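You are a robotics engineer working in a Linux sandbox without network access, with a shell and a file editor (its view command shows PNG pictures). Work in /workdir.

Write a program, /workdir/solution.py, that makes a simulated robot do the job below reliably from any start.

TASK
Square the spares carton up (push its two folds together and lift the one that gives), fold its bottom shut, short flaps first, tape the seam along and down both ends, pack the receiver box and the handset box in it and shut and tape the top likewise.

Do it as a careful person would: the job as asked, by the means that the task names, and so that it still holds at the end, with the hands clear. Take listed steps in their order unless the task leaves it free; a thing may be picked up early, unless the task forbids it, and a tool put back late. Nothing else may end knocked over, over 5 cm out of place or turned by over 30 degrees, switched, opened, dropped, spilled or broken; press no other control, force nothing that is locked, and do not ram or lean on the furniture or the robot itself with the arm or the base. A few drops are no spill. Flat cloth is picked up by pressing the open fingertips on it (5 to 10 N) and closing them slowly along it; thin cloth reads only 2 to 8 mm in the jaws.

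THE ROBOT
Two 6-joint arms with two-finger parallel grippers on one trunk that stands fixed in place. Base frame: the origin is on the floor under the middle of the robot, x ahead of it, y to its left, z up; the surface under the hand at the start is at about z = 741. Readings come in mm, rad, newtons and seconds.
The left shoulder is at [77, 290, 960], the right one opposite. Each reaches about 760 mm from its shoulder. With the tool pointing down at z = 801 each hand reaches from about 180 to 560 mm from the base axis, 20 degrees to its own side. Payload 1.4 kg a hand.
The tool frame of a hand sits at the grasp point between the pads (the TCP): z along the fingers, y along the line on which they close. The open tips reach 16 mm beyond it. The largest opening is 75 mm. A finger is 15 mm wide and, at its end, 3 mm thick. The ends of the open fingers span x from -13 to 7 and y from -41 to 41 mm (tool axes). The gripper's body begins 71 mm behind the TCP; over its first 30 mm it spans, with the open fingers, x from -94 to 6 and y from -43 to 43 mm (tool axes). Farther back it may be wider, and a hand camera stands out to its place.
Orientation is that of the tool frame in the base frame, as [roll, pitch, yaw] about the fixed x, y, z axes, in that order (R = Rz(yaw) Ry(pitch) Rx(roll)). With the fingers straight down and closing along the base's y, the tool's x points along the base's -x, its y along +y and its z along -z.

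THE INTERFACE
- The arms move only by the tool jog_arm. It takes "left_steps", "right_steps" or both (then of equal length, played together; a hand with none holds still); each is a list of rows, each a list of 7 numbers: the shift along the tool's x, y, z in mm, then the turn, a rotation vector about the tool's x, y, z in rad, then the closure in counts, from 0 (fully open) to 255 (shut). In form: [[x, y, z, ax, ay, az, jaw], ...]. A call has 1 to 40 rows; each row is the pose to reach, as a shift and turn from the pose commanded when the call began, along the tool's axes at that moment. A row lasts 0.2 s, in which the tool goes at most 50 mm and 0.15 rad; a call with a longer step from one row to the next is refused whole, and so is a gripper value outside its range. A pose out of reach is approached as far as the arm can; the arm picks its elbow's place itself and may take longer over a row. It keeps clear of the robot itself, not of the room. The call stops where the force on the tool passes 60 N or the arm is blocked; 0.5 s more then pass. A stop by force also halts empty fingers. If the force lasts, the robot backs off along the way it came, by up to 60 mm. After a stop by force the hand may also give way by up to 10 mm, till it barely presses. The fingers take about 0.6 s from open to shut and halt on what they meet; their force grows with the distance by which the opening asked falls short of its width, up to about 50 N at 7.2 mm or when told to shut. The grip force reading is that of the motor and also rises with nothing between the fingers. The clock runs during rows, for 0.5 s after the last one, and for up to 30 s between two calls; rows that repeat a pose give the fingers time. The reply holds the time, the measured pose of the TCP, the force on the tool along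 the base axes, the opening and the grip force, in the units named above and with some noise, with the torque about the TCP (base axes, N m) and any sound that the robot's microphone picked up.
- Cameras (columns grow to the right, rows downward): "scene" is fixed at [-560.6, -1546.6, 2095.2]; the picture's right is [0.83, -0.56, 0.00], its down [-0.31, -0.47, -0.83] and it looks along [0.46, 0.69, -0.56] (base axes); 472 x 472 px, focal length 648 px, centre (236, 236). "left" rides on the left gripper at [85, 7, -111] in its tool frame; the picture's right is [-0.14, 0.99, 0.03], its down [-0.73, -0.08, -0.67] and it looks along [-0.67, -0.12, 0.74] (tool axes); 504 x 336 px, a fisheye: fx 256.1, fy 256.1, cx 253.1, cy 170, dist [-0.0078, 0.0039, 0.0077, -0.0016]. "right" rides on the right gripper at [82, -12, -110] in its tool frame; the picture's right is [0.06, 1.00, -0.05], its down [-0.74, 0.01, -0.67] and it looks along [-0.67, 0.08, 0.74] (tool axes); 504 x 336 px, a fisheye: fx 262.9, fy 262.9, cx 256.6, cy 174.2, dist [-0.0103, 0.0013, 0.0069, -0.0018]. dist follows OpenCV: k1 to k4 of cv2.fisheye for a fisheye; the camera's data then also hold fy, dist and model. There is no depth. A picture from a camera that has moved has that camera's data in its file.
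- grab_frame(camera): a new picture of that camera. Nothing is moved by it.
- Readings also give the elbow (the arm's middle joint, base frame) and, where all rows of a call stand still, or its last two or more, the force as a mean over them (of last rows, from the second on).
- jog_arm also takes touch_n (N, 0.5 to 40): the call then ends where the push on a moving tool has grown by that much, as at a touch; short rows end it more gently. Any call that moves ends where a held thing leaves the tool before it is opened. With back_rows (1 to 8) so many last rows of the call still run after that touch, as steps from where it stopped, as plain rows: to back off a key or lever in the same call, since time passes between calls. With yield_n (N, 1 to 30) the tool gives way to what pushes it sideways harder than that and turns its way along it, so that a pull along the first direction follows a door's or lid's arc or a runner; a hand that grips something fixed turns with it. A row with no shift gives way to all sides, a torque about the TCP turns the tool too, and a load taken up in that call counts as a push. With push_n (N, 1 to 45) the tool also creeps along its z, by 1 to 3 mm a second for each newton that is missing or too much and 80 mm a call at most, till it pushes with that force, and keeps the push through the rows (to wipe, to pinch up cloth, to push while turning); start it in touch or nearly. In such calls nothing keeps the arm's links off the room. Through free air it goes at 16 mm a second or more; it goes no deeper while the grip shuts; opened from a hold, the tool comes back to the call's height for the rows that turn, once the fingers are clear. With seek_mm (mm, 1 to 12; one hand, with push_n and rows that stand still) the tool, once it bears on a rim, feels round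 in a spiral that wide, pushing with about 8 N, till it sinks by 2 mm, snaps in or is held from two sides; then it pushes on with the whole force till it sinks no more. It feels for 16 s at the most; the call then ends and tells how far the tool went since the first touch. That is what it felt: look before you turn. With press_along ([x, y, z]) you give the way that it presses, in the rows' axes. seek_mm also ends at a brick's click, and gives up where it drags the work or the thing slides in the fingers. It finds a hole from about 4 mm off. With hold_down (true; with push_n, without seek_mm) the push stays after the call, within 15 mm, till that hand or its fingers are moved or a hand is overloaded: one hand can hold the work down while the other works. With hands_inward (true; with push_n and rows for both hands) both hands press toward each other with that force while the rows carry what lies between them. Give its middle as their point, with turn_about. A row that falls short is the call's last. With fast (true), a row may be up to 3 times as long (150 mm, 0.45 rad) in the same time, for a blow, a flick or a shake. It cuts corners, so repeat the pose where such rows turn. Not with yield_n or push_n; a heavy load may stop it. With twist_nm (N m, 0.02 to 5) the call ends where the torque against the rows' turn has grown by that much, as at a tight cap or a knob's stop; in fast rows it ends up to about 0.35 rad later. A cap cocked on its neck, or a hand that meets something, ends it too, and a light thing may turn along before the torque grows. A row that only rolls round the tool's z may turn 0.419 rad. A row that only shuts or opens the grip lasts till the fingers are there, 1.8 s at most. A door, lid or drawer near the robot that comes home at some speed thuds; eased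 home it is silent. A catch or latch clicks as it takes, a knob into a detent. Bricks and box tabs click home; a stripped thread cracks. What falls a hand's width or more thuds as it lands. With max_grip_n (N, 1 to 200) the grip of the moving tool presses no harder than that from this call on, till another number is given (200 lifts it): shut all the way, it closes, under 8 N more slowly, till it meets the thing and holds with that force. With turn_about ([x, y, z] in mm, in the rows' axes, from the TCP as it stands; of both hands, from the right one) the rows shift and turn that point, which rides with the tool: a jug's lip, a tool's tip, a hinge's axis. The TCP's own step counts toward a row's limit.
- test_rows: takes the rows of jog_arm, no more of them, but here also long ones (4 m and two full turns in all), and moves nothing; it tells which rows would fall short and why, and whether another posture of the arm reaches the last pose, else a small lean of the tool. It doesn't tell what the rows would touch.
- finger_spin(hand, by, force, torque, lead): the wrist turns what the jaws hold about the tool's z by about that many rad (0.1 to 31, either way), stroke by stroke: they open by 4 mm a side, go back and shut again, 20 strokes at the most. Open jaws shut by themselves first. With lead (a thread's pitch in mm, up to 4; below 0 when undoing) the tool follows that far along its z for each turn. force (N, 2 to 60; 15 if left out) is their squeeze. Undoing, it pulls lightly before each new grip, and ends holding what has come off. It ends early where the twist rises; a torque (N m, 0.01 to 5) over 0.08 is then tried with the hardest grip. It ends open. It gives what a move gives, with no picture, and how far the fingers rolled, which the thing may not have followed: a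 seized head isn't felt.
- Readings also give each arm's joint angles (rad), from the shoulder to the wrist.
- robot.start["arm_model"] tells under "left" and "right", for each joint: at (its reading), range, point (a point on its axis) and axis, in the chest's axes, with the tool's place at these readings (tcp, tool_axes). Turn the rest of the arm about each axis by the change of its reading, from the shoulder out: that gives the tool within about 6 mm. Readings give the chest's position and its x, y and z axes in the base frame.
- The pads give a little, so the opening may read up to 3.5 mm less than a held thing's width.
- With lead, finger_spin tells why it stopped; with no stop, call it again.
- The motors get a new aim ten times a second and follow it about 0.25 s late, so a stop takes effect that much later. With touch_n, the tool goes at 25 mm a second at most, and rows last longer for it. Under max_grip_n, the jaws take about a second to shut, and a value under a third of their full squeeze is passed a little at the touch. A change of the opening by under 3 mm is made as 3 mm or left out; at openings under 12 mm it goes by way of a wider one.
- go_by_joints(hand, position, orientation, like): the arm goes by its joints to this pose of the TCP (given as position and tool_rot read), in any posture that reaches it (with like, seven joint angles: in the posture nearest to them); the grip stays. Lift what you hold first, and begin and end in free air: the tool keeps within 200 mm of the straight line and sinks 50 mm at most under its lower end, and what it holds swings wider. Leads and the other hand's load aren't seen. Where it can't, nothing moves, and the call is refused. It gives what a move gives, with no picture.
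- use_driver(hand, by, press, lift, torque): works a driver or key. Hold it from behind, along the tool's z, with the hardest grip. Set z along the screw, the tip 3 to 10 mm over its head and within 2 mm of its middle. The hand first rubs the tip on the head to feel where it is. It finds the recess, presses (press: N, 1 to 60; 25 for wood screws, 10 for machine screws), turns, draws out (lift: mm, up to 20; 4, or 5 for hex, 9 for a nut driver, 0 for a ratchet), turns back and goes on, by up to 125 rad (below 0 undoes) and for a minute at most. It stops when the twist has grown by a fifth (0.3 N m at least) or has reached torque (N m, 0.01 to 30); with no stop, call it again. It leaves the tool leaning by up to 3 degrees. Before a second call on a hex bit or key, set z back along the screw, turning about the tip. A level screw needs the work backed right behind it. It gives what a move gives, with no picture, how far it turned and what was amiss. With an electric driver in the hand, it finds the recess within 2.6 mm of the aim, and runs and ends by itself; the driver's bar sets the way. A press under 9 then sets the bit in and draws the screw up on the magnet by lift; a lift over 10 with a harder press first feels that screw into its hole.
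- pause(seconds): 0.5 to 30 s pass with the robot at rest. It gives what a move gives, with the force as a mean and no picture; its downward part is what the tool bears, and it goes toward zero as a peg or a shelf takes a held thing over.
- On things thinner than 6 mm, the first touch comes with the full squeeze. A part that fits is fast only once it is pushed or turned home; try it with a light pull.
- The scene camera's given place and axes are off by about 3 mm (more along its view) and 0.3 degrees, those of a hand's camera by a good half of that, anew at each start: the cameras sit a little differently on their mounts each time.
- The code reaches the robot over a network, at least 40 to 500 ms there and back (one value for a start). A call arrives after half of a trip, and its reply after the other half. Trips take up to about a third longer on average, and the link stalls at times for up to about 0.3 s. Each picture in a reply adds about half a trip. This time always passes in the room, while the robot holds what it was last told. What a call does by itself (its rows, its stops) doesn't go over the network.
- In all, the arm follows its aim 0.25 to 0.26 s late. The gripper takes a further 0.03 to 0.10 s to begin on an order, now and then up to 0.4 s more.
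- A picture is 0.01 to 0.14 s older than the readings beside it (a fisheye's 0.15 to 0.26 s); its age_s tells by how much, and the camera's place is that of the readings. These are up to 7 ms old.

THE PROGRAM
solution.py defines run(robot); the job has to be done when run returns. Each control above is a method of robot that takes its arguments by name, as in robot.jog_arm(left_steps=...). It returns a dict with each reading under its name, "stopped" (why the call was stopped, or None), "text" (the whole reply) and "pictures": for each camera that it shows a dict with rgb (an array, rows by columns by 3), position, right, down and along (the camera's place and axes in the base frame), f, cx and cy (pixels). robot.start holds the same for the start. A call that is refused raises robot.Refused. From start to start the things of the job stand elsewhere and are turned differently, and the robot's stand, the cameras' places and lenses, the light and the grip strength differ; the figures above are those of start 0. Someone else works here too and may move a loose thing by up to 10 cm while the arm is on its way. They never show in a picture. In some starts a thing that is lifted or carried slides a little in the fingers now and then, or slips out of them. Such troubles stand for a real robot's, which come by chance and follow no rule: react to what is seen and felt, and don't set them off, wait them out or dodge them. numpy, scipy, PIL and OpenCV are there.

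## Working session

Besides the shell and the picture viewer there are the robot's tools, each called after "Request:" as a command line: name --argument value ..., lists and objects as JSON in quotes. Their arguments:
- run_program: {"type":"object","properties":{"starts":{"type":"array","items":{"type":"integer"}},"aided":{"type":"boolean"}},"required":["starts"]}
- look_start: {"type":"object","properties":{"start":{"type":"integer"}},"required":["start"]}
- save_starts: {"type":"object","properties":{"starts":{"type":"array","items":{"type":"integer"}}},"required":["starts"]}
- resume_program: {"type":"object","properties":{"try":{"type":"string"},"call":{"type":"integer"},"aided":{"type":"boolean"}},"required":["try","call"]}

Start 0 reads:
time: 0.0
left_position: [310.1, 122.1, 954.8]
left_tool_rot: [-3.129, 0.005, 3.138]
left_contact_force: [-0.3, -1.0, 0.4]
left_moment: [0.02, 0.01, 0.01]
left_grip_width: 75.0
left_finger_force: 0.0
left_joint angles: [0.539, 0.267, 0.0, 1.62, 1.244, 1.562, 0.538]
left_elbow: [137.0, 254.0, 1215.0]
right_position: [260.2, -463.1, 993.7]
right_tool_rot: [-3.127, 0.0, 3.14]
right_contact_force: [-0.2, -0.3, -0.2]
right_moment: [-0.01, 0.0, 0.01]
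right_grip_width: 75.0
right_finger_force: 0.1
right_joint angles: [-0.583, 0.075, 0.0, 1.693, 1.367, 1.581, -0.581]
right_elbow: [92.9, -322.0, 1223.1]
chest position: [0.0, 0.1, 959.9]
chest axes: [[1.0, -0.0004, 0.0], [0.0004, 1.0, 0.0], [0.0, 0.0, 1.0]]
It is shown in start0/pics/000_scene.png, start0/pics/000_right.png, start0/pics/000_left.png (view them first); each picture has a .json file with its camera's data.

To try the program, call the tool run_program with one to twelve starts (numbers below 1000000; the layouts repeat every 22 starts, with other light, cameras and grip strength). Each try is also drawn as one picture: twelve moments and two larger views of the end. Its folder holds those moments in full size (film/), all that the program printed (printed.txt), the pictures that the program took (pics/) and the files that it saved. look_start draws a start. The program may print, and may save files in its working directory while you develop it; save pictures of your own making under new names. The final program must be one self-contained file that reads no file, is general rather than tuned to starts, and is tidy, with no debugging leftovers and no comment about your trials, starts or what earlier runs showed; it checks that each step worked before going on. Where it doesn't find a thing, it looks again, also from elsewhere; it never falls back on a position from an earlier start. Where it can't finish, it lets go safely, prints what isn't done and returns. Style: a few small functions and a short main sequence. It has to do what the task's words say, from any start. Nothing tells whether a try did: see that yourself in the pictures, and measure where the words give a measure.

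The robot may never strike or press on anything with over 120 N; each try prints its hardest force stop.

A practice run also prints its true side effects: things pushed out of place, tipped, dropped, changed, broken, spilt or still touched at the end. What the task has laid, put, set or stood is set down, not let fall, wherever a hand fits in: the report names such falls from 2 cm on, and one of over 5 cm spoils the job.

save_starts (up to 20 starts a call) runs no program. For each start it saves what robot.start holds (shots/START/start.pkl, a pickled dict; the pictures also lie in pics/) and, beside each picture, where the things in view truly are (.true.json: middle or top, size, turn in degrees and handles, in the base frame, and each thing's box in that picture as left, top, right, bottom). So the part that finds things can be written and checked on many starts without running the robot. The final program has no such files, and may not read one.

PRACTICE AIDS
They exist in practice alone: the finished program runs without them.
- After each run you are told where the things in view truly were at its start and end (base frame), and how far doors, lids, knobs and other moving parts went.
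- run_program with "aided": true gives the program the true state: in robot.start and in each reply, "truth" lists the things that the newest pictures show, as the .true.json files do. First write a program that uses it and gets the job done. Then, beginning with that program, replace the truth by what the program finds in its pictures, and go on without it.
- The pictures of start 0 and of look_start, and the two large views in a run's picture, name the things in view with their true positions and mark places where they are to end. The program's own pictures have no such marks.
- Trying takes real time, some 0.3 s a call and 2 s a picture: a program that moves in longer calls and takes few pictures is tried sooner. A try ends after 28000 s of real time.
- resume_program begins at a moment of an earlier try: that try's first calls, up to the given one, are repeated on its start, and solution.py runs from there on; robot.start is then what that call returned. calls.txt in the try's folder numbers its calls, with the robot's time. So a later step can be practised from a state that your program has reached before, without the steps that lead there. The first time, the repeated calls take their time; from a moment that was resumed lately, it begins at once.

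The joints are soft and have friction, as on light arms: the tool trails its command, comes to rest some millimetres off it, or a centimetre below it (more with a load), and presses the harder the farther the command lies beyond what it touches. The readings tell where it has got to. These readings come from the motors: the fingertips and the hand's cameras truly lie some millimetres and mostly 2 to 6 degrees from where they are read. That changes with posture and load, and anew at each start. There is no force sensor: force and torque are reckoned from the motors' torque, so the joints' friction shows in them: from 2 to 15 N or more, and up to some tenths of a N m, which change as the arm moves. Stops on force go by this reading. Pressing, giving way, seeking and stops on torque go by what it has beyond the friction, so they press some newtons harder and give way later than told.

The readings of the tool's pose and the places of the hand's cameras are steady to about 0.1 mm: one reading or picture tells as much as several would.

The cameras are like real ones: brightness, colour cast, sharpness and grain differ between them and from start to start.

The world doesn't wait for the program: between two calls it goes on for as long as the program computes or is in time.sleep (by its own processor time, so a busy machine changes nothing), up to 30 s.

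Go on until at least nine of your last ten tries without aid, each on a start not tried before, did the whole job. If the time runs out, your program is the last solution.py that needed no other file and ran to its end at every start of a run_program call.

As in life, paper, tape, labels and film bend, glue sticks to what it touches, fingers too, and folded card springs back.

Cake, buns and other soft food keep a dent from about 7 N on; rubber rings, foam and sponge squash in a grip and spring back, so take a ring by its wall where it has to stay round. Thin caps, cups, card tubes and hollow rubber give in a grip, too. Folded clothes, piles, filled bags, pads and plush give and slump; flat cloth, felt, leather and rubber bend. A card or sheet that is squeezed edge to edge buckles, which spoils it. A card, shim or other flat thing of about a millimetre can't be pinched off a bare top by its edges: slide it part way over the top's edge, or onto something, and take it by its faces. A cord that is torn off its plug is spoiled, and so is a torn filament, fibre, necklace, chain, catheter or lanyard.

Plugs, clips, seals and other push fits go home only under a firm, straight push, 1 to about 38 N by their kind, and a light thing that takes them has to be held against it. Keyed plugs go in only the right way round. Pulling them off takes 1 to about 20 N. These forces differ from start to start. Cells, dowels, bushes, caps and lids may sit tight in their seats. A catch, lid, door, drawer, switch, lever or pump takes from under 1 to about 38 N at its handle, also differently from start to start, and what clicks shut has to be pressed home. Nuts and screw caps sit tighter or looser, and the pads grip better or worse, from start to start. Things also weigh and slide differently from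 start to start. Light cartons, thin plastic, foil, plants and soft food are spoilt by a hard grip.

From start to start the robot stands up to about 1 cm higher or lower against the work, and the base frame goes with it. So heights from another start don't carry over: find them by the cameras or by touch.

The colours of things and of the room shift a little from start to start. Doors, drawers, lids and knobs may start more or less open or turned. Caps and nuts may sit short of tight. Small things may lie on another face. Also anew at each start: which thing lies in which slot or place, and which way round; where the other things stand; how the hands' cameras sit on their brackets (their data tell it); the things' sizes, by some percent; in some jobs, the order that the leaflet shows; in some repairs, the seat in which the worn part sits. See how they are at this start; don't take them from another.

```bash
cd /workdir; ls -laR . | head -50; cat start0/pics/*.json; nproc; free -g; python3 -c "import cv2, scipy, numpy; print(cv2.__version__, scipy.__version__, numpy.__version__)"
```

```text
.:
total 16
drwxr-xr-x  4 agent agent 4096 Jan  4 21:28 .
drwxr-xr-x 22 root  root  4096 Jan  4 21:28 ..
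drwxr-xr-x  2 agent agent 4096 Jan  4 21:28 pics
drwxr-xr-x  3 agent agent 4096 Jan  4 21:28 start0

./pics:
total 8
drwxr-xr-x 2 agent agent 4096 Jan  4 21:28 .
drwxr-xr-x 4 agent agent 4096 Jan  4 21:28 ..

./start0:
total 12
drwxr-xr-x 3 agent agent 4096 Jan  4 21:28 .
drwxr-xr-x 4 agent agent 4096 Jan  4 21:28 ..
drwxr-xr-x 2 agent agent 4096 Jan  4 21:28 pics

./start0/pics:
total 804
drwxr-xr-x 2 agent agent   4096 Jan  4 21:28 .
drwxr-xr-x 3 agent agent   4096 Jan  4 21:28 ..
-rw-r--r-- 1 agent agent    273 Jan  1  1970 000_left.json
-rw-r--r-- 1 agent agent 254051 Jan  1  1970 000_left.png
-rw-r--r-- 1 agent agent    274 Jan  1  1970 000_right.json
-rw-r--r-- 1 agent agent 210481 Jan  1  1970 000_right.png
-rw-r--r-- 1 agent agent    198 Jan  1  1970 000_scene.json
-rw-r--r-- 1 agent agent 331100 Jan  1  1970 000_scene.png
{"position": [223.5, 131.0, 1065.0], "right": [0.1425, 0.9887, -0.0462], "down": [0.7296, -0.0734, 0.68], "along": [0.6689, -0.1306, -0.7318], "f": 256.1, "cx": 253.1, "cy": 170.0, "fy": 256.1, "dist": [-0.0078, 0.0039, 0.0077, -0.0016], "model": "fisheye", "age_s": 0.175}{"position": [178.5, -472.7, 1104.5], "right": [-0.0579, 0.9976, 0.0369], "down": [0.7415, 0.0183, 0.6707], "along": [0.6684, 0.0661, -0.7409], "f": 262.9, "cx": 256.6, "cy": 174.2, "fy": 262.9, "dist": [-0.0103, 0.0013, 0.0069, -0.0018], "model": "fisheye", "age_s": 0.199}{"position": [-560.6, -1546.6, 2095.2], "right": [0.8309, -0.5564, 0.0], "down": [-0.3127, -0.4669, -0.8272], "along": [0.4602, 0.6873, -0.5619], "f": 648.4, "cx": 236.0, "cy": 236.0, "age_s": 0.09}2
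               total        used        free      shared  buff/cache   available
Mem:               3           0           3           0           0           3
Swap:              0           0           0
4.12.0 1.16.1 2.3.5
```

View /workdir/start0/pics/000_scene.png

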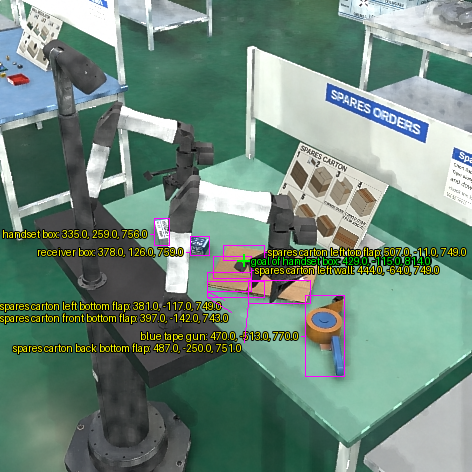

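View /workdir/start0/pics/000_right.png

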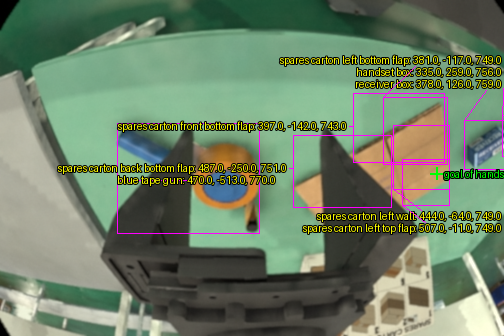

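View /workdir/start0/pics/000_left.png

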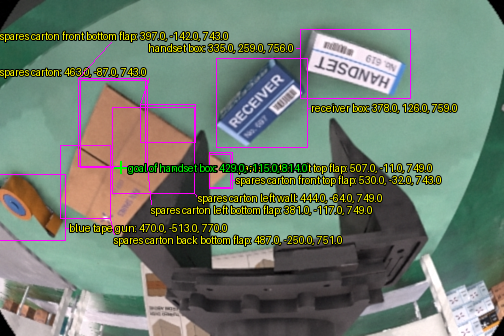

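Request:
save_starts --starts '[0,1,2,3,4,5,6,7,8,9,10,11]'

```text
shots/0: start.pkl, pics/000_scene.true.json, pics/000_right.true.json, pics/000_left.true.json
shots/1: start.pkl, pics/000_scene.true.json, pics/000_right.true.json, pics/000_left.true.json
shots/2: start.pkl, pics/000_scene.true.json, pics/000_right.true.json, pics/000_left.true.json
shots/3: start.pkl, pics/000_scene.true.json, pics/000_right.true.json, pics/000_left.true.json
shots/4: start.pkl, pics/000_scene.true.json, pics/000_right.true.json, pics/000_left.true.json
shots/5: start.pkl, pics/000_scene.true.json, pics/000_right.true.json, pics/000_left.true.json
shots/6: start.pkl, pics/000_scene.true.json, pics/000_right.true.json, pics/000_left.true.json
shots/7: start.pkl, pics/000_scene.true.json, pics/000_right.true.json, pics/000_left.true.json
shots/8: start.pkl, pics/000_scene.true.json, pics/000_right.true.json, pics/000_left.true.json
shots/9: start.pkl, pics/000_scene.true.json, pics/000_right.true.json, pics/000_left.true.json
shots/10: start.pkl, pics/000_scene.true.json, pics/000_right.true.json, pics/000_left.true.json
shots/11: start.pkl, pics/000_scene.true.json, pics/000_right.true.json, pics/000_left.true.json
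```

```bash
cd /workdir; ls -R shots/0; for f in shots/0/pics/*.true.json; do echo $f; cat $f; echo; done; python3 -c "
import pickle
s=pickle.load(open('shots/0/start.pkl','rb'))
for k,v in s.items():
    if k=='pictures':
        for c,p in v.items(): print(c,{a:(b if a!='rgb' else b.shape) for a,b in p.items()})
    else: print(k,':',v)
"
```

```text
shots/0:
pics
start.pkl

shots/0/pics:
000_left.json
000_left.png
000_left.true.json
000_right.json
000_right.png
000_right.true.json
000_scene.json
000_scene.png
000_scene.true.json
shots/0/pics/000_left.true.json
{"time_s": 0.0, "things": [{"name": "spares carton", "centre": [463.0, -87.0, 743.0], "size": [200.0, 101.0, 4.0], "yaw": -50.0, "tilt": 0, "foot_top_z": [741.0, 744.0], "box": [140, 104, 195, 142]}, {"name": "receiver box", "centre": [378.0, 126.0, 759.0], "size": [113.0, 53.0, 35.0], "yaw": 130.0, "tilt": 0, "foot_top_z": [741.0, 776.0], "box": [216, 58, 307, 147]}, {"name": "spares carton inside", "top": [429.0, -115.0, 814.0], "size": [188.0, 128.0], "yaw": -50.0}, {"name": "handset box", "centre": [335.0, 259.0, 756.0], "size": [132.0, 49.0, 29.0], "yaw": -109.0, "tilt": 0, "foot_top_z": [741.0, 770.0], "box": [300, 29, 410, 98]}, {"name": "spares carton left wall", "centre": [444.0, -64.0, 749.0], "moves": "turns", "axis": [-0.77, -0.64, 0.0], "pivot": [489.0, -118.0, 750.0], "now": 2.0, "shut_open": [90.0, 0.0], "box": [112, 107, 194, 193]}, {"name": "blue tape gun", "centre": [470.0, -513.0, 770.0], "size": [307.0, 125.0, 58.0], "yaw": 56.0, "tilt": 0, "foot_top_z": [741.0, 799.0], "handles": [[432.0, -600.0, 770.0]], "box": [-30, 174, 65, 240]}, {"name": "spares carton left top flap", "centre": [507.0, -11.0, 749.0], "handles": [[528.0, 6.0, 749.0]], "moves": "turns", "axis": [-0.64, 0.77, -0.03], "pivot":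 [480.0, -34.0, 749.0], "now": 0.0, "shut_open": [90.0, 0.0], "box": [209, 154, 230, 187]}, {"name": "spares carton left bottom flap", "centre": [381.0, -117.0, 749.0], "handles": [[374.0, -151.0, 750.0]], "moves": "turns", "axis": [0.64, -0.77, 0.03], "pivot": [408.0, -94.0, 749.0], "now": 0.0, "shut_open": [90.0, 0.0], "box": [80, 80, 147, 167]}, {"name": "spares carton front top flap", "centre": [530.0, -32.0, 743.0], "handles": [[550.0, -14.0, 743.0]], "moves": "turns", "axis": [0.64, -0.77, 0.0], "pivot": [502.0, -54.0, 743.0], "now": 0.0, "shut_open": [90.0, 0.0], "box": [209, 152, 232, 188]}, {"name": "spares carton front bottom flap", "centre": [397.0, -142.0, 743.0], "handles": [[355.0, -135.0, 743.0]], "moves": "turns", "axis": [-0.64, 0.77, 0.0], "pivot": [424.0, -119.0, 743.0], "now": 0.0, "shut_open": [90.0, 0.0], "box": [78, 78, 145, 166]}, {"name": "spares carton back bottom flap", "centre": [487.0, -250.0, 751.0], "handles": [[486.0, -292.0, 751.0]], "moves": "turns", "axis": [0.64, -0.77, 0.0], "pivot": [514.0, -227.0, 751.0], "now": 0.0, "shut_open": [90.0, 0.0], "box": [60, 145, 110, 218]}]}
shots/0/pics/000_right.true.json
{"time_s": 0.0, "things": [{"name": "spares carton", "centre": [463.0, -87.0, 743.0], "size": [200.0, 101.0, 4.0], "yaw": -50.0, "tilt": 0, "foot_top_z": [741.0, 744.0]}, {"name": "receiver box", "centre": [378.0, 126.0, 759.0], "size": [113.0, 53.0, 35.0], "yaw": 130.0, "tilt": 0, "foot_top_z": [741.0, 776.0], "box": [464, 120, 508, 169]}, {"name": "spares carton inside", "top": [429.0, -115.0, 814.0], "size": [188.0, 128.0], "yaw": -50.0}, {"name": "handset box", "centre": [335.0, 259.0, 756.0], "size": [132.0, 49.0, 29.0], "yaw": -109.0, "tilt": 0, "foot_top_z": [741.0, 770.0], "box": [502, 115, 530, 156]}, {"name": "spares carton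 left wall", "centre": [444.0, -64.0, 749.0], "moves": "turns", "axis": [-0.77, -0.64, 0.0], "pivot": [489.0, -118.0, 750.0], "now": 2.0, "shut_open": [90.0, 0.0], "box": [393, 125, 449, 189]}, {"name": "blue tape gun", "centre": [470.0, -513.0, 770.0], "size": [307.0, 125.0, 58.0], "yaw": 56.0, "tilt": 0, "foot_top_z": [741.0, 799.0], "handles": [[432.0, -600.0, 770.0]], "box": [117, 123, 259, 233]}, {"name": "spares carton left top flap", "centre": [507.0, -11.0, 749.0], "handles": [[528.0, 6.0, 749.0]], "moves": "turns", "axis": [-0.64, 0.77, -0.03], "pivot": [480.0, -34.0, 749.0], "now": 0.0, "shut_open": [90.0, 0.0], "box": [402, 159, 449, 205]}, {"name": "spares carton left bottom flap", "centre": [381.0, -117.0, 749.0], "handles": [[374.0, -151.0, 750.0]], "moves": "turns", "axis": [0.64, -0.77, 0.03], "pivot": [408.0, -94.0, 749.0], "now": 0.0, "shut_open": [90.0, 0.0], "box": [383, 97, 447, 164]}, {"name": "spares carton front top flap", "centre": [530.0, -32.0, 743.0], "handles": [[550.0, -14.0, 743.0]], "moves": "turns", "axis": [0.64, -0.77, 0.0], "pivot": [502.0, -54.0, 743.0], "now": 0.0, "shut_open": [90.0, 0.0]}, {"name": "spares carton front bottom flap", "centre": [397.0, -142.0, 743.0], "handles": [[355.0, -135.0, 743.0]], "moves": "turns", "axis": [-0.64, 0.77, 0.0], "pivot": [424.0, -119.0, 743.0], "now": 0.0, "shut_open": [90.0, 0.0], "box": [353, 93, 444, 162]}, {"name": "spares carton back bottom flap", "centre": [487.0, -250.0, 751.0], "handles": [[486.0, -292.0, 751.0]], "moves": "turns", "axis": [0.64, -0.77, 0.0], "pivot": [514.0, -227.0, 751.0], "now": 0.0, "shut_open": [90.0, 0.0], "box": [293, 135, 391, 207]}]}
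shots/0/pics/000_scene.true.json
{"time_s": 0.0, "things": [{"name": "spares carton", "centre": [463.0, -87.0, 743.0], "size": [200.0, 101.0, 4.0], "yaw": -50.0, "tilt": 0, "foot_top_z": [741.0, 744.0]}, {"name": "receiver box", "centre": [378.0, 126.0, 759.0], "size": [113.0, 53.0, 35.0], "yaw": 130.0, "tilt": 0, "foot_top_z": [741.0, 776.0], "box": [190, 236, 209, 255]}, {"name": "spares carton inside", "top": [429.0, -115.0, 814.0], "size": [188.0, 128.0], "yaw": -50.0}, {"name": "handset box", "centre": [335.0, 259.0, 756.0], "size": [132.0, 49.0, 29.0], "yaw": -109.0, "tilt": 0, "foot_top_z": [741.0, 770.0], "box": [154, 218, 169, 245]}, {"name": "spares carton left wall", "centre": [444.0, -64.0, 749.0], "moves": "turns", "axis": [-0.77, -0.64, 0.0], "pivot": [489.0, -118.0, 750.0], "now": 2.0, "shut_open": [90.0, 0.0], "box": [213, 256, 251, 278]}, {"name": "blue tape gun", "centre": [470.0, -513.0, 770.0], "size": [307.0, 125.0, 58.0], "yaw": 56.0, "tilt": 0, "foot_top_z": [741.0, 799.0], "handles": [[432.0, -600.0, 770.0]], "box": [305, 295, 344, 376]}, {"name": "spares carton left top flap", "centre": [507.0, -11.0, 749.0], "handles": [[528.0, 6.0, 749.0]], "moves": "turns", "axis": [-0.64, 0.77, -0.03], "pivot": [480.0, -34.0, 749.0], "now": 0.0, "shut_open": [90.0, 0.0], "box": [223, 245, 264, 260]}, {"name": "spares carton left bottom flap", "centre": [381.0, -117.0, 749.0], "handles": [[374.0, -151.0, 750.0]], "moves": "turns", "axis": [0.64, -0.77, 0.03], "pivot": [408.0, -94.0, 749.0], "now": 0.0, "shut_open": [90.0, 0.0], "box": [207, 272, 251, 291]}, {"name": "spares carton front top flap", "centre": [530.0, -32.0, 743.0], "handles": [[550.0, -14.0, 743.0]], "moves": "turns", "axis": [0.64, -0.77, 0.0], "pivot": [502.0, -54.0, 743.0], "now": 0.0, "shut_open":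 [90.0, 0.0]}, {"name": "spares carton front bottom flap", "centre": [397.0, -142.0, 743.0], "handles": [[355.0, -135.0, 743.0]], "moves": "turns", "axis": [-0.64, 0.77, 0.0], "pivot": [424.0, -119.0, 743.0], "now": 0.0, "shut_open": [90.0, 0.0], "box": [207, 281, 264, 297]}, {"name": "spares carton back bottom flap", "centre": [487.0, -250.0, 751.0], "handles": [[486.0, -292.0, 751.0]], "moves": "turns", "axis": [0.64, -0.77, 0.0], "pivot": [514.0, -227.0, 751.0], "now": 0.0, "shut_open": [90.0, 0.0], "box": [248, 280, 310, 303]}]}
stopped : None
text : time: 0.0
left_position: [310.1, 122.1, 954.8]
left_tool_rot: [-3.129, 0.005, 3.138]
left_contact_force: [-0.3, -1.0, 0.4]
left_moment: [0.02, 0.01, 0.01]
left_grip_width: 75.0
left_finger_force: 0.0
left_joint angles: [0.539, 0.267, 0.0, 1.62, 1.244, 1.562, 0.538]
left_elbow: [137.0, 254.0, 1215.0]
right_position: [260.2, -463.1, 993.7]
right_tool_rot: [-3.127, 0.0, 3.14]
right_contact_force: [-0.2, -0.3, -0.2]
right_moment: [-0.01, 0.0, 0.01]
right_grip_width: 75.0
right_finger_force: 0.1
right_joint angles: [-0.583, 0.075, 0.0, 1.693, 1.367, 1.581, -0.581]
right_elbow: [92.9, -322.0, 1223.1]
chest position: [0.0, 0.1, 959.9]
chest axes: [[1.0, -0.0004, 0.0], [0.0004, 1.0, 0.0], [0.0, 0.0, 1.0]]
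time : 0.0
left_position : [310.1, 122.1, 954.8]
left_tool_rot : [-3.129, 0.005, 3.138]
left_contact_force : [-0.3, -1.0, 0.4]
left_moment : [0.02, 0.01, 0.01]
left_grip_width : 75.0
left_finger_force : 0.0
left_joint angles : [0.539, 0.267, 0.0, 1.62, 1.244, 1.562, 0.538]
left_elbow : [137.0, 254.0, 1215.0]
right_position : [260.2, -463.1, 993.7]
right_tool_rot : [-3.127, 0.0, 3.14]
right_contact_force : [-0.2, -0.3, -0.2]
right_moment : [-0.01, 0.0, 0.01]
right_grip_width : 75.0
right_finger_force : 0.1
right_joint angles : [-0.583, 0.075, 0.0, 1.693, 1.367, 1.581, -0.581]
right_elbow : [92.9, -322.0, 1223.1]
chest position : [0.0, 0.1, 959.9]
chest axes : [[1.0, -0.0004, 0.0], [0.0004, 1.0, 0.0], [0.0, 0.0, 1.0]]
scene {'position': array([ -560.6, -1546.6,  2095.2]), 'right': array([ 0.8309, -0.5564,  0.    ]), 'down': array([-0.3127, -0.4669, -0.8272]), 'along': array([ 0.4602,  0.6873, -0.5619]), 'f': 648.4, 'cx': 236.0, 'cy': 236.0, 'age_s': 0.09, 'rgb': (472, 472, 3)}
right {'position': array([ 178.5, -472.7, 1104.5]), 'right': array([-0.0579,  0.9976,  0.0369]), 'down': array([0.7415, 0.0183, 0.6707]), 'along': array([ 0.6684,  0.0661, -0.7409]), 'f': 262.9, 'cx': 256.6, 'cy': 174.2, 'fy': 262.9, 'dist': array([-0.0103,  0.0013,  0.0069, -0.0018]), 'model': 'fisheye', 'age_s': 0.199, 'rgb': (336, 504, 3)}
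left {'position': array([ 223.5,  131. , 1065. ]), 'right': array([ 0.1425,  0.9887, -0.0462]), 'down': array([ 0.7296, -0.0734,  0.68  ]), 'along': array([ 0.6689, -0.1306, -0.7318]), 'f': 256.1, 'cx': 253.1, 'cy': 170.0, 'fy': 256.1, 'dist': array([-0.0078,  0.0039,  0.0077, -0.0016]), 'model': 'fisheye', 'age_s': 0.175, 'rgb': (336, 504, 3)}
arm_model : {'left': {'at': [0.53948, 0.26669, 0.0, 1.62054, 1.24407, 1.56224, 0.53686], 'range': [[-2.58309, 3.01942], [-1.53589, 2.05949], [0.0, 0.0], [0.03491, 3.05433], [-1.53589, 1.53589], [0.03491, 3.10669], [-2.05949, 2.05949]], 'point': [[60.0, 300.0, -40.9], [77.1, 289.7, 0.0], [77.1, 289.7, 0.0], [136.8, 254.0, 254.7], [352.6, 124.8, 235.5], [387.2, 104.1, 161.9], [353.4, 123.9, 126.2]], 'axis': [[0.0, 0.0, -1.0], [0.5137, 0.8579, 0.0], [0.0, 0.0, 0.0], [0.5137, 0.8579, 0.0], [0.5137, 0.8579, 0.0], [0.8579, -0.5137, 0.0104], [-0.0046, 0.0127, 0.9999]], 'slides': [False, False, False, False, False, False, False], 'tcp': [310.0, 122.4, -5.0], 'tool_axes': [[-1.0, 0.0028, -0.0046], [0.0028, 0.9999, -0.0127], [0.0046, -0.0127, -0.9999]]}, 'right': {'at': [-0.58224, 0.07557, 0.0, 1.69227, 1.36589, 1.58162, -0.58137], 'range': [[-2.58309, 3.01942], [-1.53589, 2.05949], [0.0, 0.0], [0.03491, 3.05433], [-1.53589, 1.53589], [0.03491, 3.10669], [-2.05949, 2.05949]], 'point': [[60.0, -300.0, -40.9], [76.7, -311.0, 0.0], [76.7, -311.0, 0.0], [93.4, -321.9, 263.2], [303.8, -460.5, 274.1], [337.3, -482.6, 200.4], [304.3, -461.3, 164.8]], 'axis': [[0.0, 0.0, 1.0], [0.55, 0.8352, 0.0], [0.0, 0.0, 0.0], [0.55, 0.8352, 0.0], [0.55, 0.8352, 0.0], [-0.8352, 0.5499, -0.0077], [0.0005, -0.0133, -0.9999]], 'slides': [False, False, False, False, False, False, False], 'tcp': [260.4, -463.0, 33.8], 'tool_axes': [[-1.0, 0.001, -0.0005], [0.001, 0.9999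, -0.0133], [0.0005, -0.0133, -0.9999]]}}
```

Request:
save_starts --starts '[12,13,14,15,16,17,18,19,20,21]'

```text
shots/12: start.pkl, pics/000_scene.true.json, pics/000_right.true.json, pics/000_left.true.json
shots/13: start.pkl, pics/000_scene.true.json, pics/000_right.true.json, pics/000_left.true.json
shots/14: start.pkl, pics/000_scene.true.json, pics/000_right.true.json, pics/000_left.true.json
shots/15: start.pkl, pics/000_scene.true.json, pics/000_right.true.json, pics/000_left.true.json
shots/16: start.pkl, pics/000_scene.true.json, pics/000_right.true.json, pics/000_left.true.json
shots/17: start.pkl, pics/000_scene.true.json, pics/000_right.true.json, pics/000_left.true.json
shots/18: start.pkl, pics/000_scene.true.json, pics/000_right.true.json, pics/000_left.true.json
shots/19: start.pkl, pics/000_scene.true.json, pics/000_right.true.json, pics/000_left.true.json
shots/20: start.pkl, pics/000_scene.true.json, pics/000_right.true.json, pics/000_left.true.json
shots/21: start.pkl, pics/000_scene.true.json, pics/000_right.true.json, pics/000_left.true.json
```

```bash
cd /workdir; mkdir -p v; python3 -c "
import json,glob
import numpy as np
from PIL import Image
for i in range(22):
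    T={}
    for f in glob.glob(f'shots/{i}/pics/*.true.json'):
        for t in json.load(open(f))['things']: T[t['name']]=t
    print(i)
    for n in ['spares carton','spares carton inside','receiver box','handset box','blue tape gun']:
        if n in T:
            t=T[n]; print('   ',n,t.get('centre',t.get('top')),t['size'],t['yaw'],t.get('tilt'),t.get('foot_top_z'),t.get('handles',''))
    print('   ',[n for n in T if not n.startswith('spares carton') and n not in ['receiver box','handset box','blue tape gun']])
ims=[Image.open(f'shots/{i}/pics/000_scene.png').convert('RGB').crop((100,130,472,460)) for i in range(22)]
for k in range(2):
    W=Image.new('RGB',(372*4,330*3))
    for j,im in enumerate(ims[k*12:k*12+12]): W.paste(im,(372*(j%4),330*(j//4)))
    W.save(f'v/scenes{k}.png')
Image.open('shots/0/pics/000_scene.png').crop((130,120,420,400)).resize((1160,1120),Image.LANCZOS).save('v/s0.png')
"
```

```text
0
    spares carton [463.0, -87.0, 743.0] [200.0, 101.0, 4.0] -50.0 0 [741.0, 744.0] 
    spares carton inside [429.0, -115.0, 814.0] [188.0, 128.0] -50.0 None None 
    receiver box [378.0, 126.0, 759.0] [113.0, 53.0, 35.0] 130.0 0 [741.0, 776.0] 
    handset box [335.0, 259.0, 756.0] [132.0, 49.0, 29.0] -109.0 0 [741.0, 770.0] 
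    blue tape gun [470.0, -513.0, 770.0] [307.0, 125.0, 58.0] 56.0 0 [741.0, 799.0] [[432.0, -600.0, 770.0]]
    []
1
    spares carton [530.0, -70.0, 750.0] [200.0, 101.0, 4.0] -137.0 0 [748.0, 752.0] 
    spares carton inside [499.0, -37.0, 822.0] [188.0, 128.0] -137.0 None None 
    receiver box [657.0, 108.0, 766.0] [109.0, 51.0, 34.0] 4.0 0 [748.0, 783.0] 
    handset box [475.0, 170.0, 763.0] [128.0, 47.0, 28.0] 89.0 0 [748.0, 777.0] 
    []
2
    spares carton inside [493.0, -65.0, 808.0] [188.0, 128.0] 179.0 None None 
    receiver box [329.0, 79.0, 753.0] [115.0, 54.0, 36.0] 125.0 0 [735.0, 771.0] 
    handset box [567.0, 162.0, 750.0] [135.0, 50.0, 30.0] -49.0 0 [735.0, 765.0] 
    blue tape gun [491.0, -517.0, 764.0] [307.0, 125.0, 58.0] 31.0 0 [735.0, 793.0] [[419.0, -580.0, 764.0]]
    []
3
    spares carton [496.0, -247.0, 746.0] [200.0, 101.0, 4.0] -101.0 0 [744.0, 748.0] 
    spares carton inside [452.0, -238.0, 818.0] [188.0, 128.0] -101.0 None None 
    receiver box [484.0, -4.0, 762.0] [116.0, 55.0, 36.0] -72.0 0 [744.0, 781.0] 
    handset box [613.0, 5.0, 759.0] [136.0, 50.0, 30.0] 144.0 0 [744.0, 774.0] 
    []
4
    spares carton [360.0, -103.0, 738.0] [200.0, 101.0, 4.0] -82.0 0 [736.0, 739.0] 
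    spares carton inside [316.0, -109.0, 809.0] [188.0, 128.0] -82.0 None None 
    receiver box [351.0, 235.0, 753.0] [109.0, 51.0, 34.0] -173.0 0 [736.0, 770.0] 
    handset box [502.0, 103.0, 750.0] [128.0, 47.0, 28.0] 174.0 0 [736.0, 764.0] 
    blue tape gun [540.0, -496.0, 765.0] [307.0, 125.0, 58.0] 19.0 0 [736.0, 794.0] [[457.0, -542.0, 765.0]]
    []
5
    spares carton [544.0, -252.0, 740.0] [200.0, 101.0, 4.0] -98.0 0 [738.0, 741.0] 
    spares carton inside [500.0, -245.0, 811.0] [188.0, 128.0] -98.0 None None 
    receiver box [484.0, -12.0, 757.0] [123.0, 58.0, 38.0] 19.0 0 [738.0, 776.0] 
    handset box [663.0, 89.0, 754.0] [144.0, 53.0, 32.0] -134.0 0 [738.0, 770.0] 
    []
6
    spares carton [492.0, -257.0, 735.0] [200.0, 101.0, 4.0] -92.0 0 [733.0, 737.0] 
    spares carton inside [448.0, -255.0, 807.0] [188.0, 128.0] -92.0 None None 
    receiver box [612.0, -33.0, 752.0] [121.0, 57.0, 38.0] 74.0 0 [733.0, 771.0] 
    handset box [620.0, 138.0, 749.0] [142.0, 53.0, 32.0] 0.0 0 [733.0, 765.0] 
    []
7
    spares carton [390.0, -77.0, 741.0] [200.0, 101.0, 4.0] -94.0 0 [739.0, 743.0] 
    spares carton inside [346.0, -74.0, 813.0] [188.0, 128.0] -94.0 None None 
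    receiver box [427.0, 192.0, 757.0] [115.0, 54.0, 36.0] -82.0 0 [739.0, 775.0] 
    handset box [577.0, 160.0, 754.0] [135.0, 50.0, 30.0] -27.0 0 [739.0, 769.0] 
    []
8
    spares carton [463.0, -204.0, 738.0] [200.0, 101.0, 4.0] -98.0 0 [736.0, 739.0] 
    spares carton inside [419.0, -197.0, 809.0] [188.0, 128.0] -98.0 None None 
    receiver box [382.0, 45.0, 755.0] [123.0, 58.0, 39.0] 90.0 0 [736.0, 774.0] 
    handset box [602.0, -14.0, 752.0] [145.0, 54.0, 32.0] -68.0 0 [736.0, 768.0] 
    []
9
    spares carton [450.0, -85.0, 744.0] [200.0, 101.0, 4.0] -69.0 0 [742.0, 746.0] 
    spares carton inside [408.0, -101.0, 816.0] [188.0, 128.0] -69.0 None None 
    receiver box [386.0, 134.0, 759.0] [107.0, 50.0, 33.0] -41.0 0 [742.0, 776.0] 
    handset box [598.0, 100.0, 756.0] [125.0, 46.0, 28.0] 53.0 0 [742.0, 770.0] 
    blue tape gun [591.0, -473.0, 771.0] [307.0, 125.0, 58.0] -16.0 0 [742.0, 800.0] [[496.0, -463.0, 771.0]]
    []
10
    spares carton [491.0, -192.0, 737.0] [200.0, 101.0, 4.0] -87.0 0 [735.0, 739.0] 
    spares carton inside [446.0, -194.0, 809.0] [188.0, 128.0] -87.0 None None 
    receiver box [450.0, 197.0, 755.0] [123.0, 58.0, 39.0] -121.0 0 [735.0, 774.0] 
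    handset box [440.0, 0.0, 751.0] [145.0, 54.0, 32.0] -95.0 0 [735.0, 767.0] 
    []
11
    spares carton [513.0, -141.0, 742.0] [200.0, 101.0, 4.0] -122.0 0 [740.0, 743.0] 
    spares carton inside [476.0, -117.0, 813.0] [188.0, 128.0] -122.0 None None 
    receiver box [459.0, 185.0, 758.0] [119.0, 56.0, 37.0] -13.0 0 [740.0, 777.0] 
    handset box [582.0, 79.0, 755.0] [140.0, 52.0, 31.0] 7.0 0 [740.0, 771.0] 
    []
12
    spares carton [524.0, -95.0, 732.0] [200.0, 101.0, 4.0] -111.0 0 [730.0, 734.0] 
    spares carton inside [483.0, -78.0, 804.0] [188.0, 128.0] -111.0 None None 
    receiver box [343.0, 121.0, 747.0] [109.0, 51.0, 34.0] 98.0 0 [730.0, 764.0] 
    handset box [472.0, 122.0, 745.0] [128.0, 47.0, 28.0] 85.0 0 [730.0, 759.0] 
    []
13
    spares carton [424.0, -281.0, 746.0] [200.0, 101.0, 4.0] 25.0 0 [744.0, 747.0] 
    spares carton inside [442.0, -321.0, 817.0] [188.0, 128.0] 25.0 None None 
    receiver box [518.0, -39.0, 761.0] [109.0, 51.0, 34.0] 68.0 0 [744.0, 778.0] 
    handset box [356.0, -39.0, 758.0] [128.0, 48.0, 29.0] -100.0 0 [744.0, 772.0] 
    blue tape gun [443.0, -619.0, 773.0] [307.0, 125.0, 58.0] 30.0 0 [744.0, 802.0] [[371.0, -680.0, 773.0]]
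    []
14
    spares carton [425.0, -78.0, 734.0] [200.0, 101.0, 4.0] -108.0 0 [732.0, 736.0] 
    spares carton inside [383.0, -64.0, 806.0] [188.0, 128.0] -108.0 None None 
    receiver box [475.0, 101.0, 751.0] [122.0, 57.0, 38.0] -59.0 0 [732.0, 770.0] 
    handset box [638.0, 96.0, 748.0] [143.0, 53.0, 32.0] -160.0 0 [732.0, 764.0] 
    blue tape gun [472.0, -540.0, 761.0] [307.0, 125.0, 58.0] 44.0 0 [732.0, 790.0] [[417.0, -617.0, 761.0]]
    []
15
    spares carton [449.0, -185.0, 737.0] [200.0, 101.0, 4.0] -76.0 0 [735.0, 739.0] 
    spares carton inside [406.0, -196.0, 809.0] [188.0, 128.0] -76.0 None None 
    receiver box [375.0, 235.0, 754.0] [121.0, 57.0, 38.0] 150.0 0 [735.0, 773.0] 
    handset box [457.0, 122.0, 751.0] [142.0, 52.0, 31.0] 174.0 0 [735.0, 767.0] 
    []
16
    spares carton [378.0, -114.0, 748.0] [200.0, 101.0, 4.0] -26.0 0 [746.0, 749.0] 
    spares carton inside [359.0, -154.0, 819.0] [188.0, 128.0] -26.0 None None 
    receiver box [277.0, 82.0, 764.0] [119.0, 56.0, 37.0] 80.0 0 [746.0, 783.0] 
    handset box [429.0, 195.0, 761.0] [139.0, 52.0, 31.0] -11.0 0 [746.0, 777.0] 
    blue tape gun [580.0, -513.0, 775.0] [307.0, 125.0, 58.0] 46.0 0 [746.0, 804.0] [[528.0, -593.0, 775.0]]
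    []
17
    spares carton [468.0, -112.0, 748.0] [200.0, 101.0, 4.0] -122.0 0 [746.0, 750.0] 
    spares carton inside [430.0, -89.0, 820.0] [188.0, 128.0] -122.0 None None 
    receiver box [656.0, 91.0, 764.0] [114.0, 54.0, 36.0] 177.0 0 [746.0, 782.0] 
    handset box [401.0, 180.0, 761.0] [134.0, 50.0, 30.0] 81.0 0 [746.0, 776.0] 
    []
18
    spares carton [400.0, -87.0, 737.0] [200.0, 101.0, 4.0] -86.0 0 [735.0, 738.0] 
    spares carton inside [355.0, -90.0, 808.0] [188.0, 128.0] -86.0 None None 
    receiver box [541.0, 118.0, 754.0] [120.0, 56.0, 38.0] 78.0 0 [735.0, 773.0] 
    handset box [370.0, 162.0, 751.0] [141.0, 52.0, 31.0] 178.0 0 [735.0, 766.0] 
    ['carton leaflet']
19
    spares carton [430.0, 17.0, 743.0] [200.0, 101.0, 4.0] -74.0 0 [741.0, 744.0] 
    spares carton inside [387.0, 5.0, 814.0] [188.0, 128.0] -74.0 None None 
    receiver box [424.0, 266.0, 758.0] [107.0, 50.0, 34.0] -47.0 0 [741.0, 774.0] 
    handset box [661.0, 218.0, 755.0] [126.0, 47.0, 28.0] 143.0 0 [741.0, 769.0] 
    blue tape gun [503.0, -358.0, 770.0] [307.0, 125.0, 58.0] 2.0 0 [741.0, 799.0] [[410.0, -378.0, 770.0]]
    []
20
    spares carton [493.0, -108.0, 747.0] [200.0, 101.0, 4.0] -78.0 0 [746.0, 749.0] 
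    spares carton inside [449.0, -117.0, 819.0] [188.0, 128.0] -78.0 None None 
    receiver box [354.0, 100.0, 763.0] [112.0, 52.0, 35.0] -170.0 0 [746.0, 781.0] 
    handset box [568.0, 137.0, 760.0] [131.0, 49.0, 29.0] -28.0 0 [746.0, 775.0] 
    []
21
    spares carton [469.0, -154.0, 746.0] [200.0, 101.0, 4.0] -85.0 0 [744.0, 747.0] 
    spares carton inside [424.0, -158.0, 817.0] [188.0, 128.0] -85.0 None None 
    receiver box [401.0, 78.0, 762.0] [116.0, 54.0, 36.0] -115.0 0 [744.0, 780.0] 
    handset box [555.0, 38.0, 759.0] [136.0, 50.0, 30.0] 174.0 0 [744.0, 774.0] 
    []
```

View /workdir/v/scenes0.png

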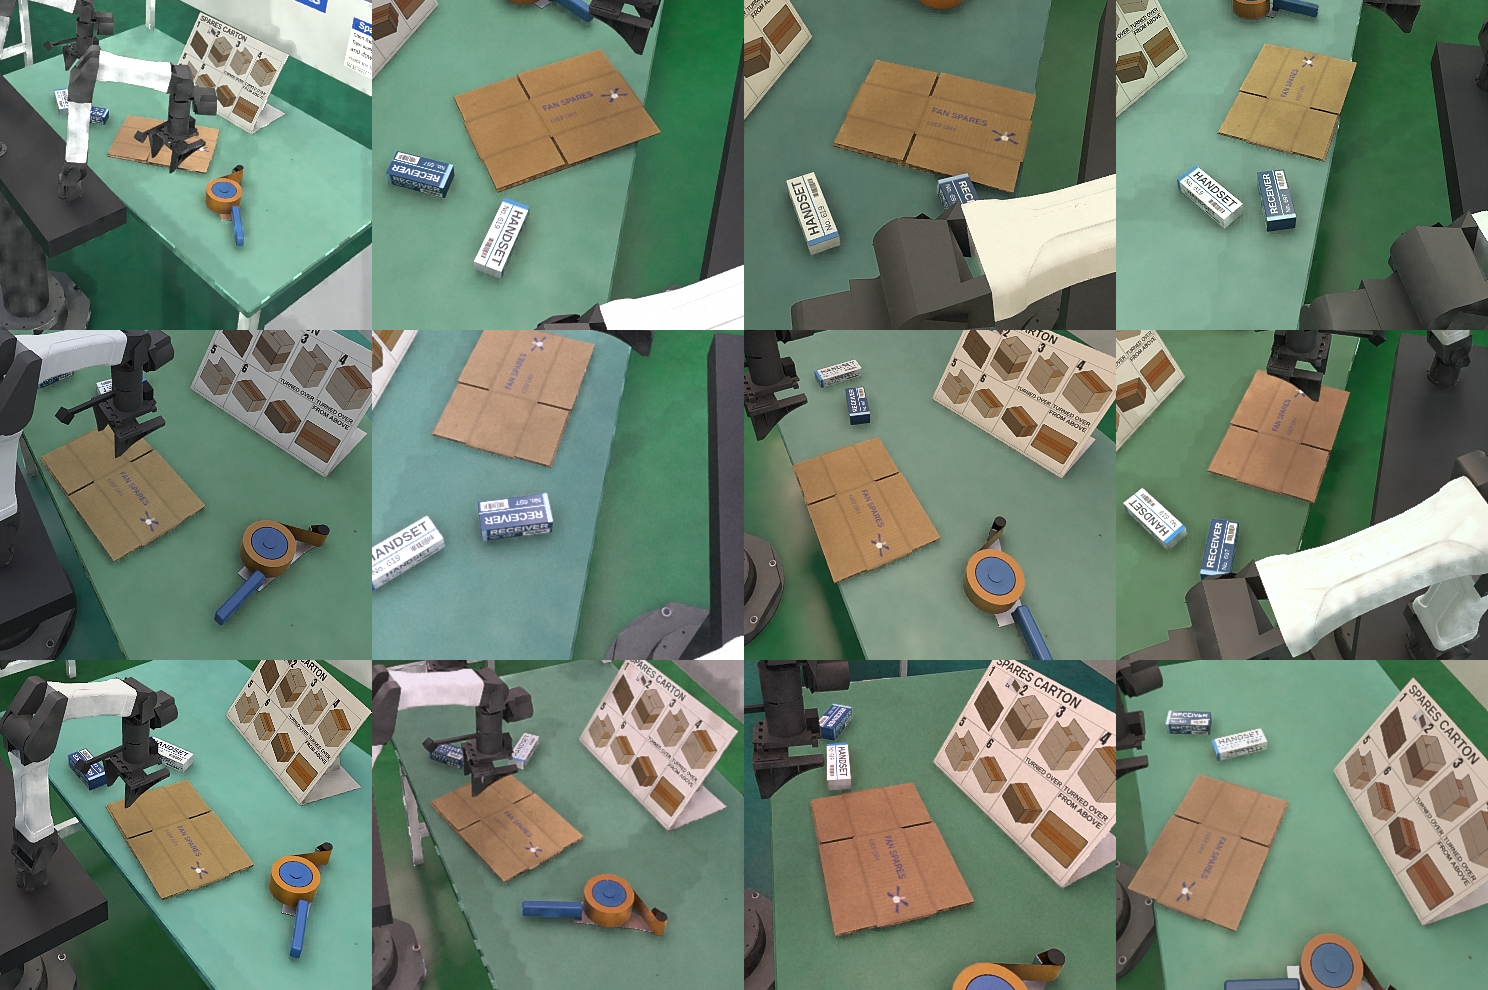

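View /workdir/v/s0.png

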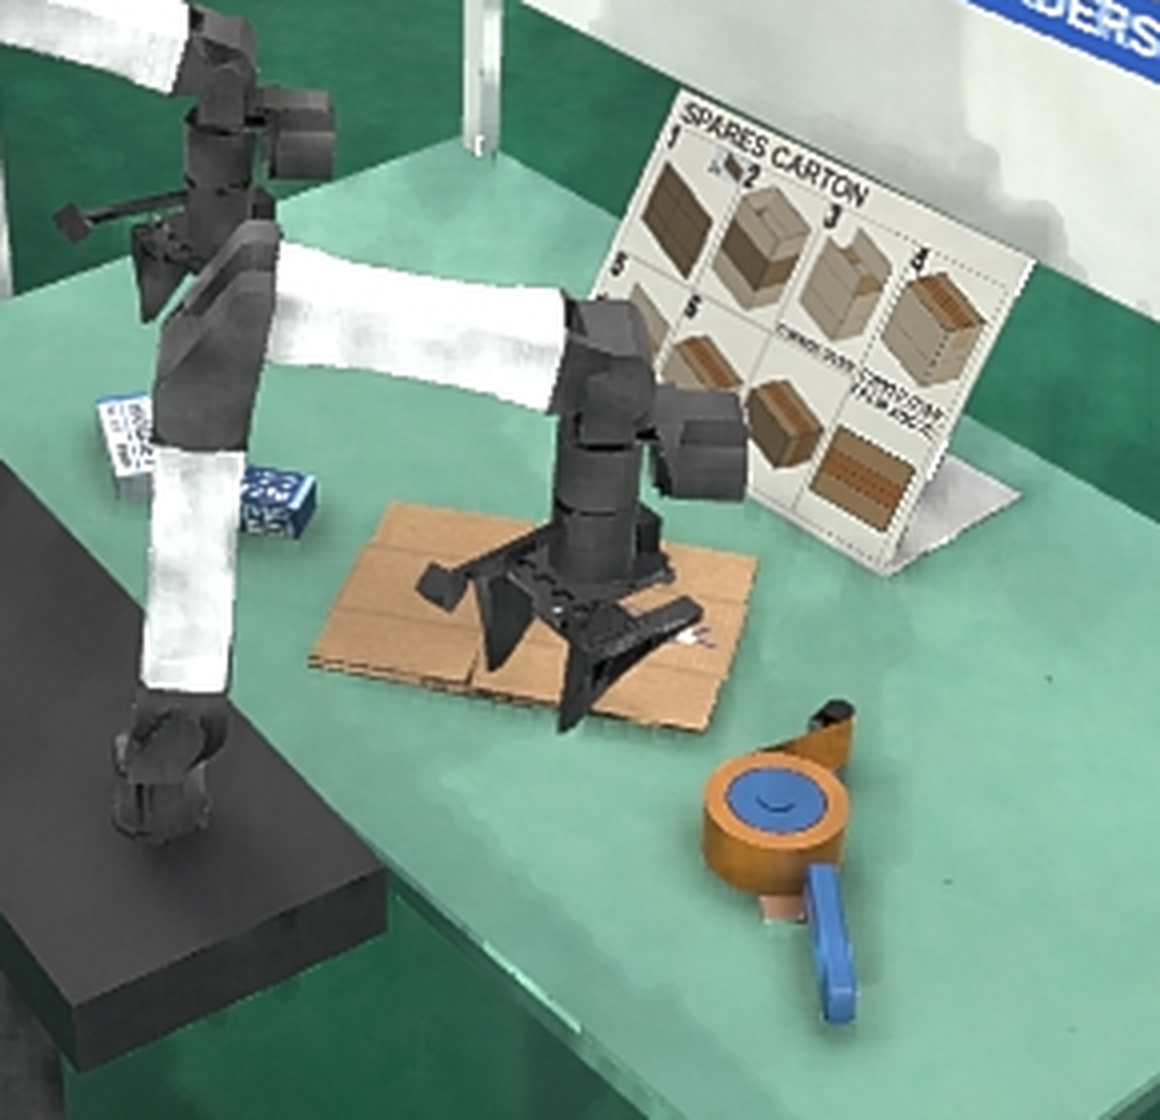

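```bash
cd /workdir; python3 -c "
import json,glob
import numpy as np
from PIL import Image
for i in range(22):
    j=json.load(open(f'shots/{i}/pics/000_scene.json')); print(i,j['position'],j['along'],j['f'],Image.open(f'shots/{i}/pics/000_scene.png').size)
ims=[Image.open(f'shots/{i}/pics/000_scene.png').convert('RGB') for i in range(22)]
for k in range(4):
    W=Image.new('RGB',(640*3,480*2))
    for j,im in enumerate(ims[k*6:k*6+6]):
        im.thumbnail((640,480)); W.paste(im,(640*(j%3),480*(j//3)))
    W.save(f'v/scenes{k}.png')
"
```

```text
0 [-560.6, -1546.6, 2095.2] [0.4602, 0.6873, -0.5619] 648.4 (472, 472)
1 [296.6, 609.0, 1663.8] [0.2295, -0.6025, -0.7644] 599.8 (472, 472)
2 [292.4, 635.9, 1604.7] [0.2154, -0.6368, -0.7403] 594.1 (472, 472)
3 [433.4, 624.0, 1616.0] [0.1111, -0.7148, -0.6905] 538.6 (472, 472)
4 [87.1, -867.3, 1807.1] [0.2746, 0.5811, -0.7661] 556.1 (472, 472)
5 [393.1, 513.3, 1694.0] [0.1153, -0.5981, -0.7931] 616.3 (472, 472)
6 [312.2, -802.4, 1489.5] [0.3018, 0.6183, -0.7257] 376.8 (472, 472)
7 [251.8, 584.2, 1620.8] [0.1736, -0.6145, -0.7696] 488.5 (472, 472)
8 [-223.5, -1148.3, 1928.2] [0.4077, 0.6281, -0.6628] 648.4 (472, 472)
9 [179.0, -1293.0, 1924.1] [0.1958, 0.7392, -0.6445] 648.4 (472, 472)
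10 [384.4, -804.6, 1374.8] [0.1472, 0.7742, -0.6156] 413.9 (472, 472)
11 [458.6, -712.4, 1601.5] [0.1231, 0.636, -0.7618] 431.9 (472, 472)
12 [256.8, -874.6, 1483.9] [0.3122, 0.7093, -0.632] 475.3 (472, 472)
13 [-22.0, 348.7, 1618.1] [0.4075, -0.571, -0.7127] 648.4 (472, 472)
14 [-397.8, -1236.1, 1778.1] [0.5292, 0.6576, -0.5361] 648.4 (472, 472)
15 [516.8, -656.2, 1567.3] [-0.0639, 0.6114, -0.7887] 420.1 (472, 472)
16 [3.4, -685.5, 1490.3] [0.4288, 0.6307, -0.6468] 370.8 (472, 472)
17 [41.5, -606.7, 1433.7] [0.5578, 0.5261, -0.642] 536.0 (472, 472)
18 [-325.9, -377.4, 1804.4] [0.615, 0.2743, -0.7393] 648.4 (472, 472)
19 [433.3, 729.2, 1409.8] [0.056, -0.7432, -0.6667] 376.1 (472, 472)
20 [255.2, -685.6, 1398.6] [0.2849, 0.6919, -0.6634] 432.5 (472, 472)
21 [400.4, -710.1, 1506.7] [0.0764, 0.6348, -0.7689] 449.6 (472, 472)
```

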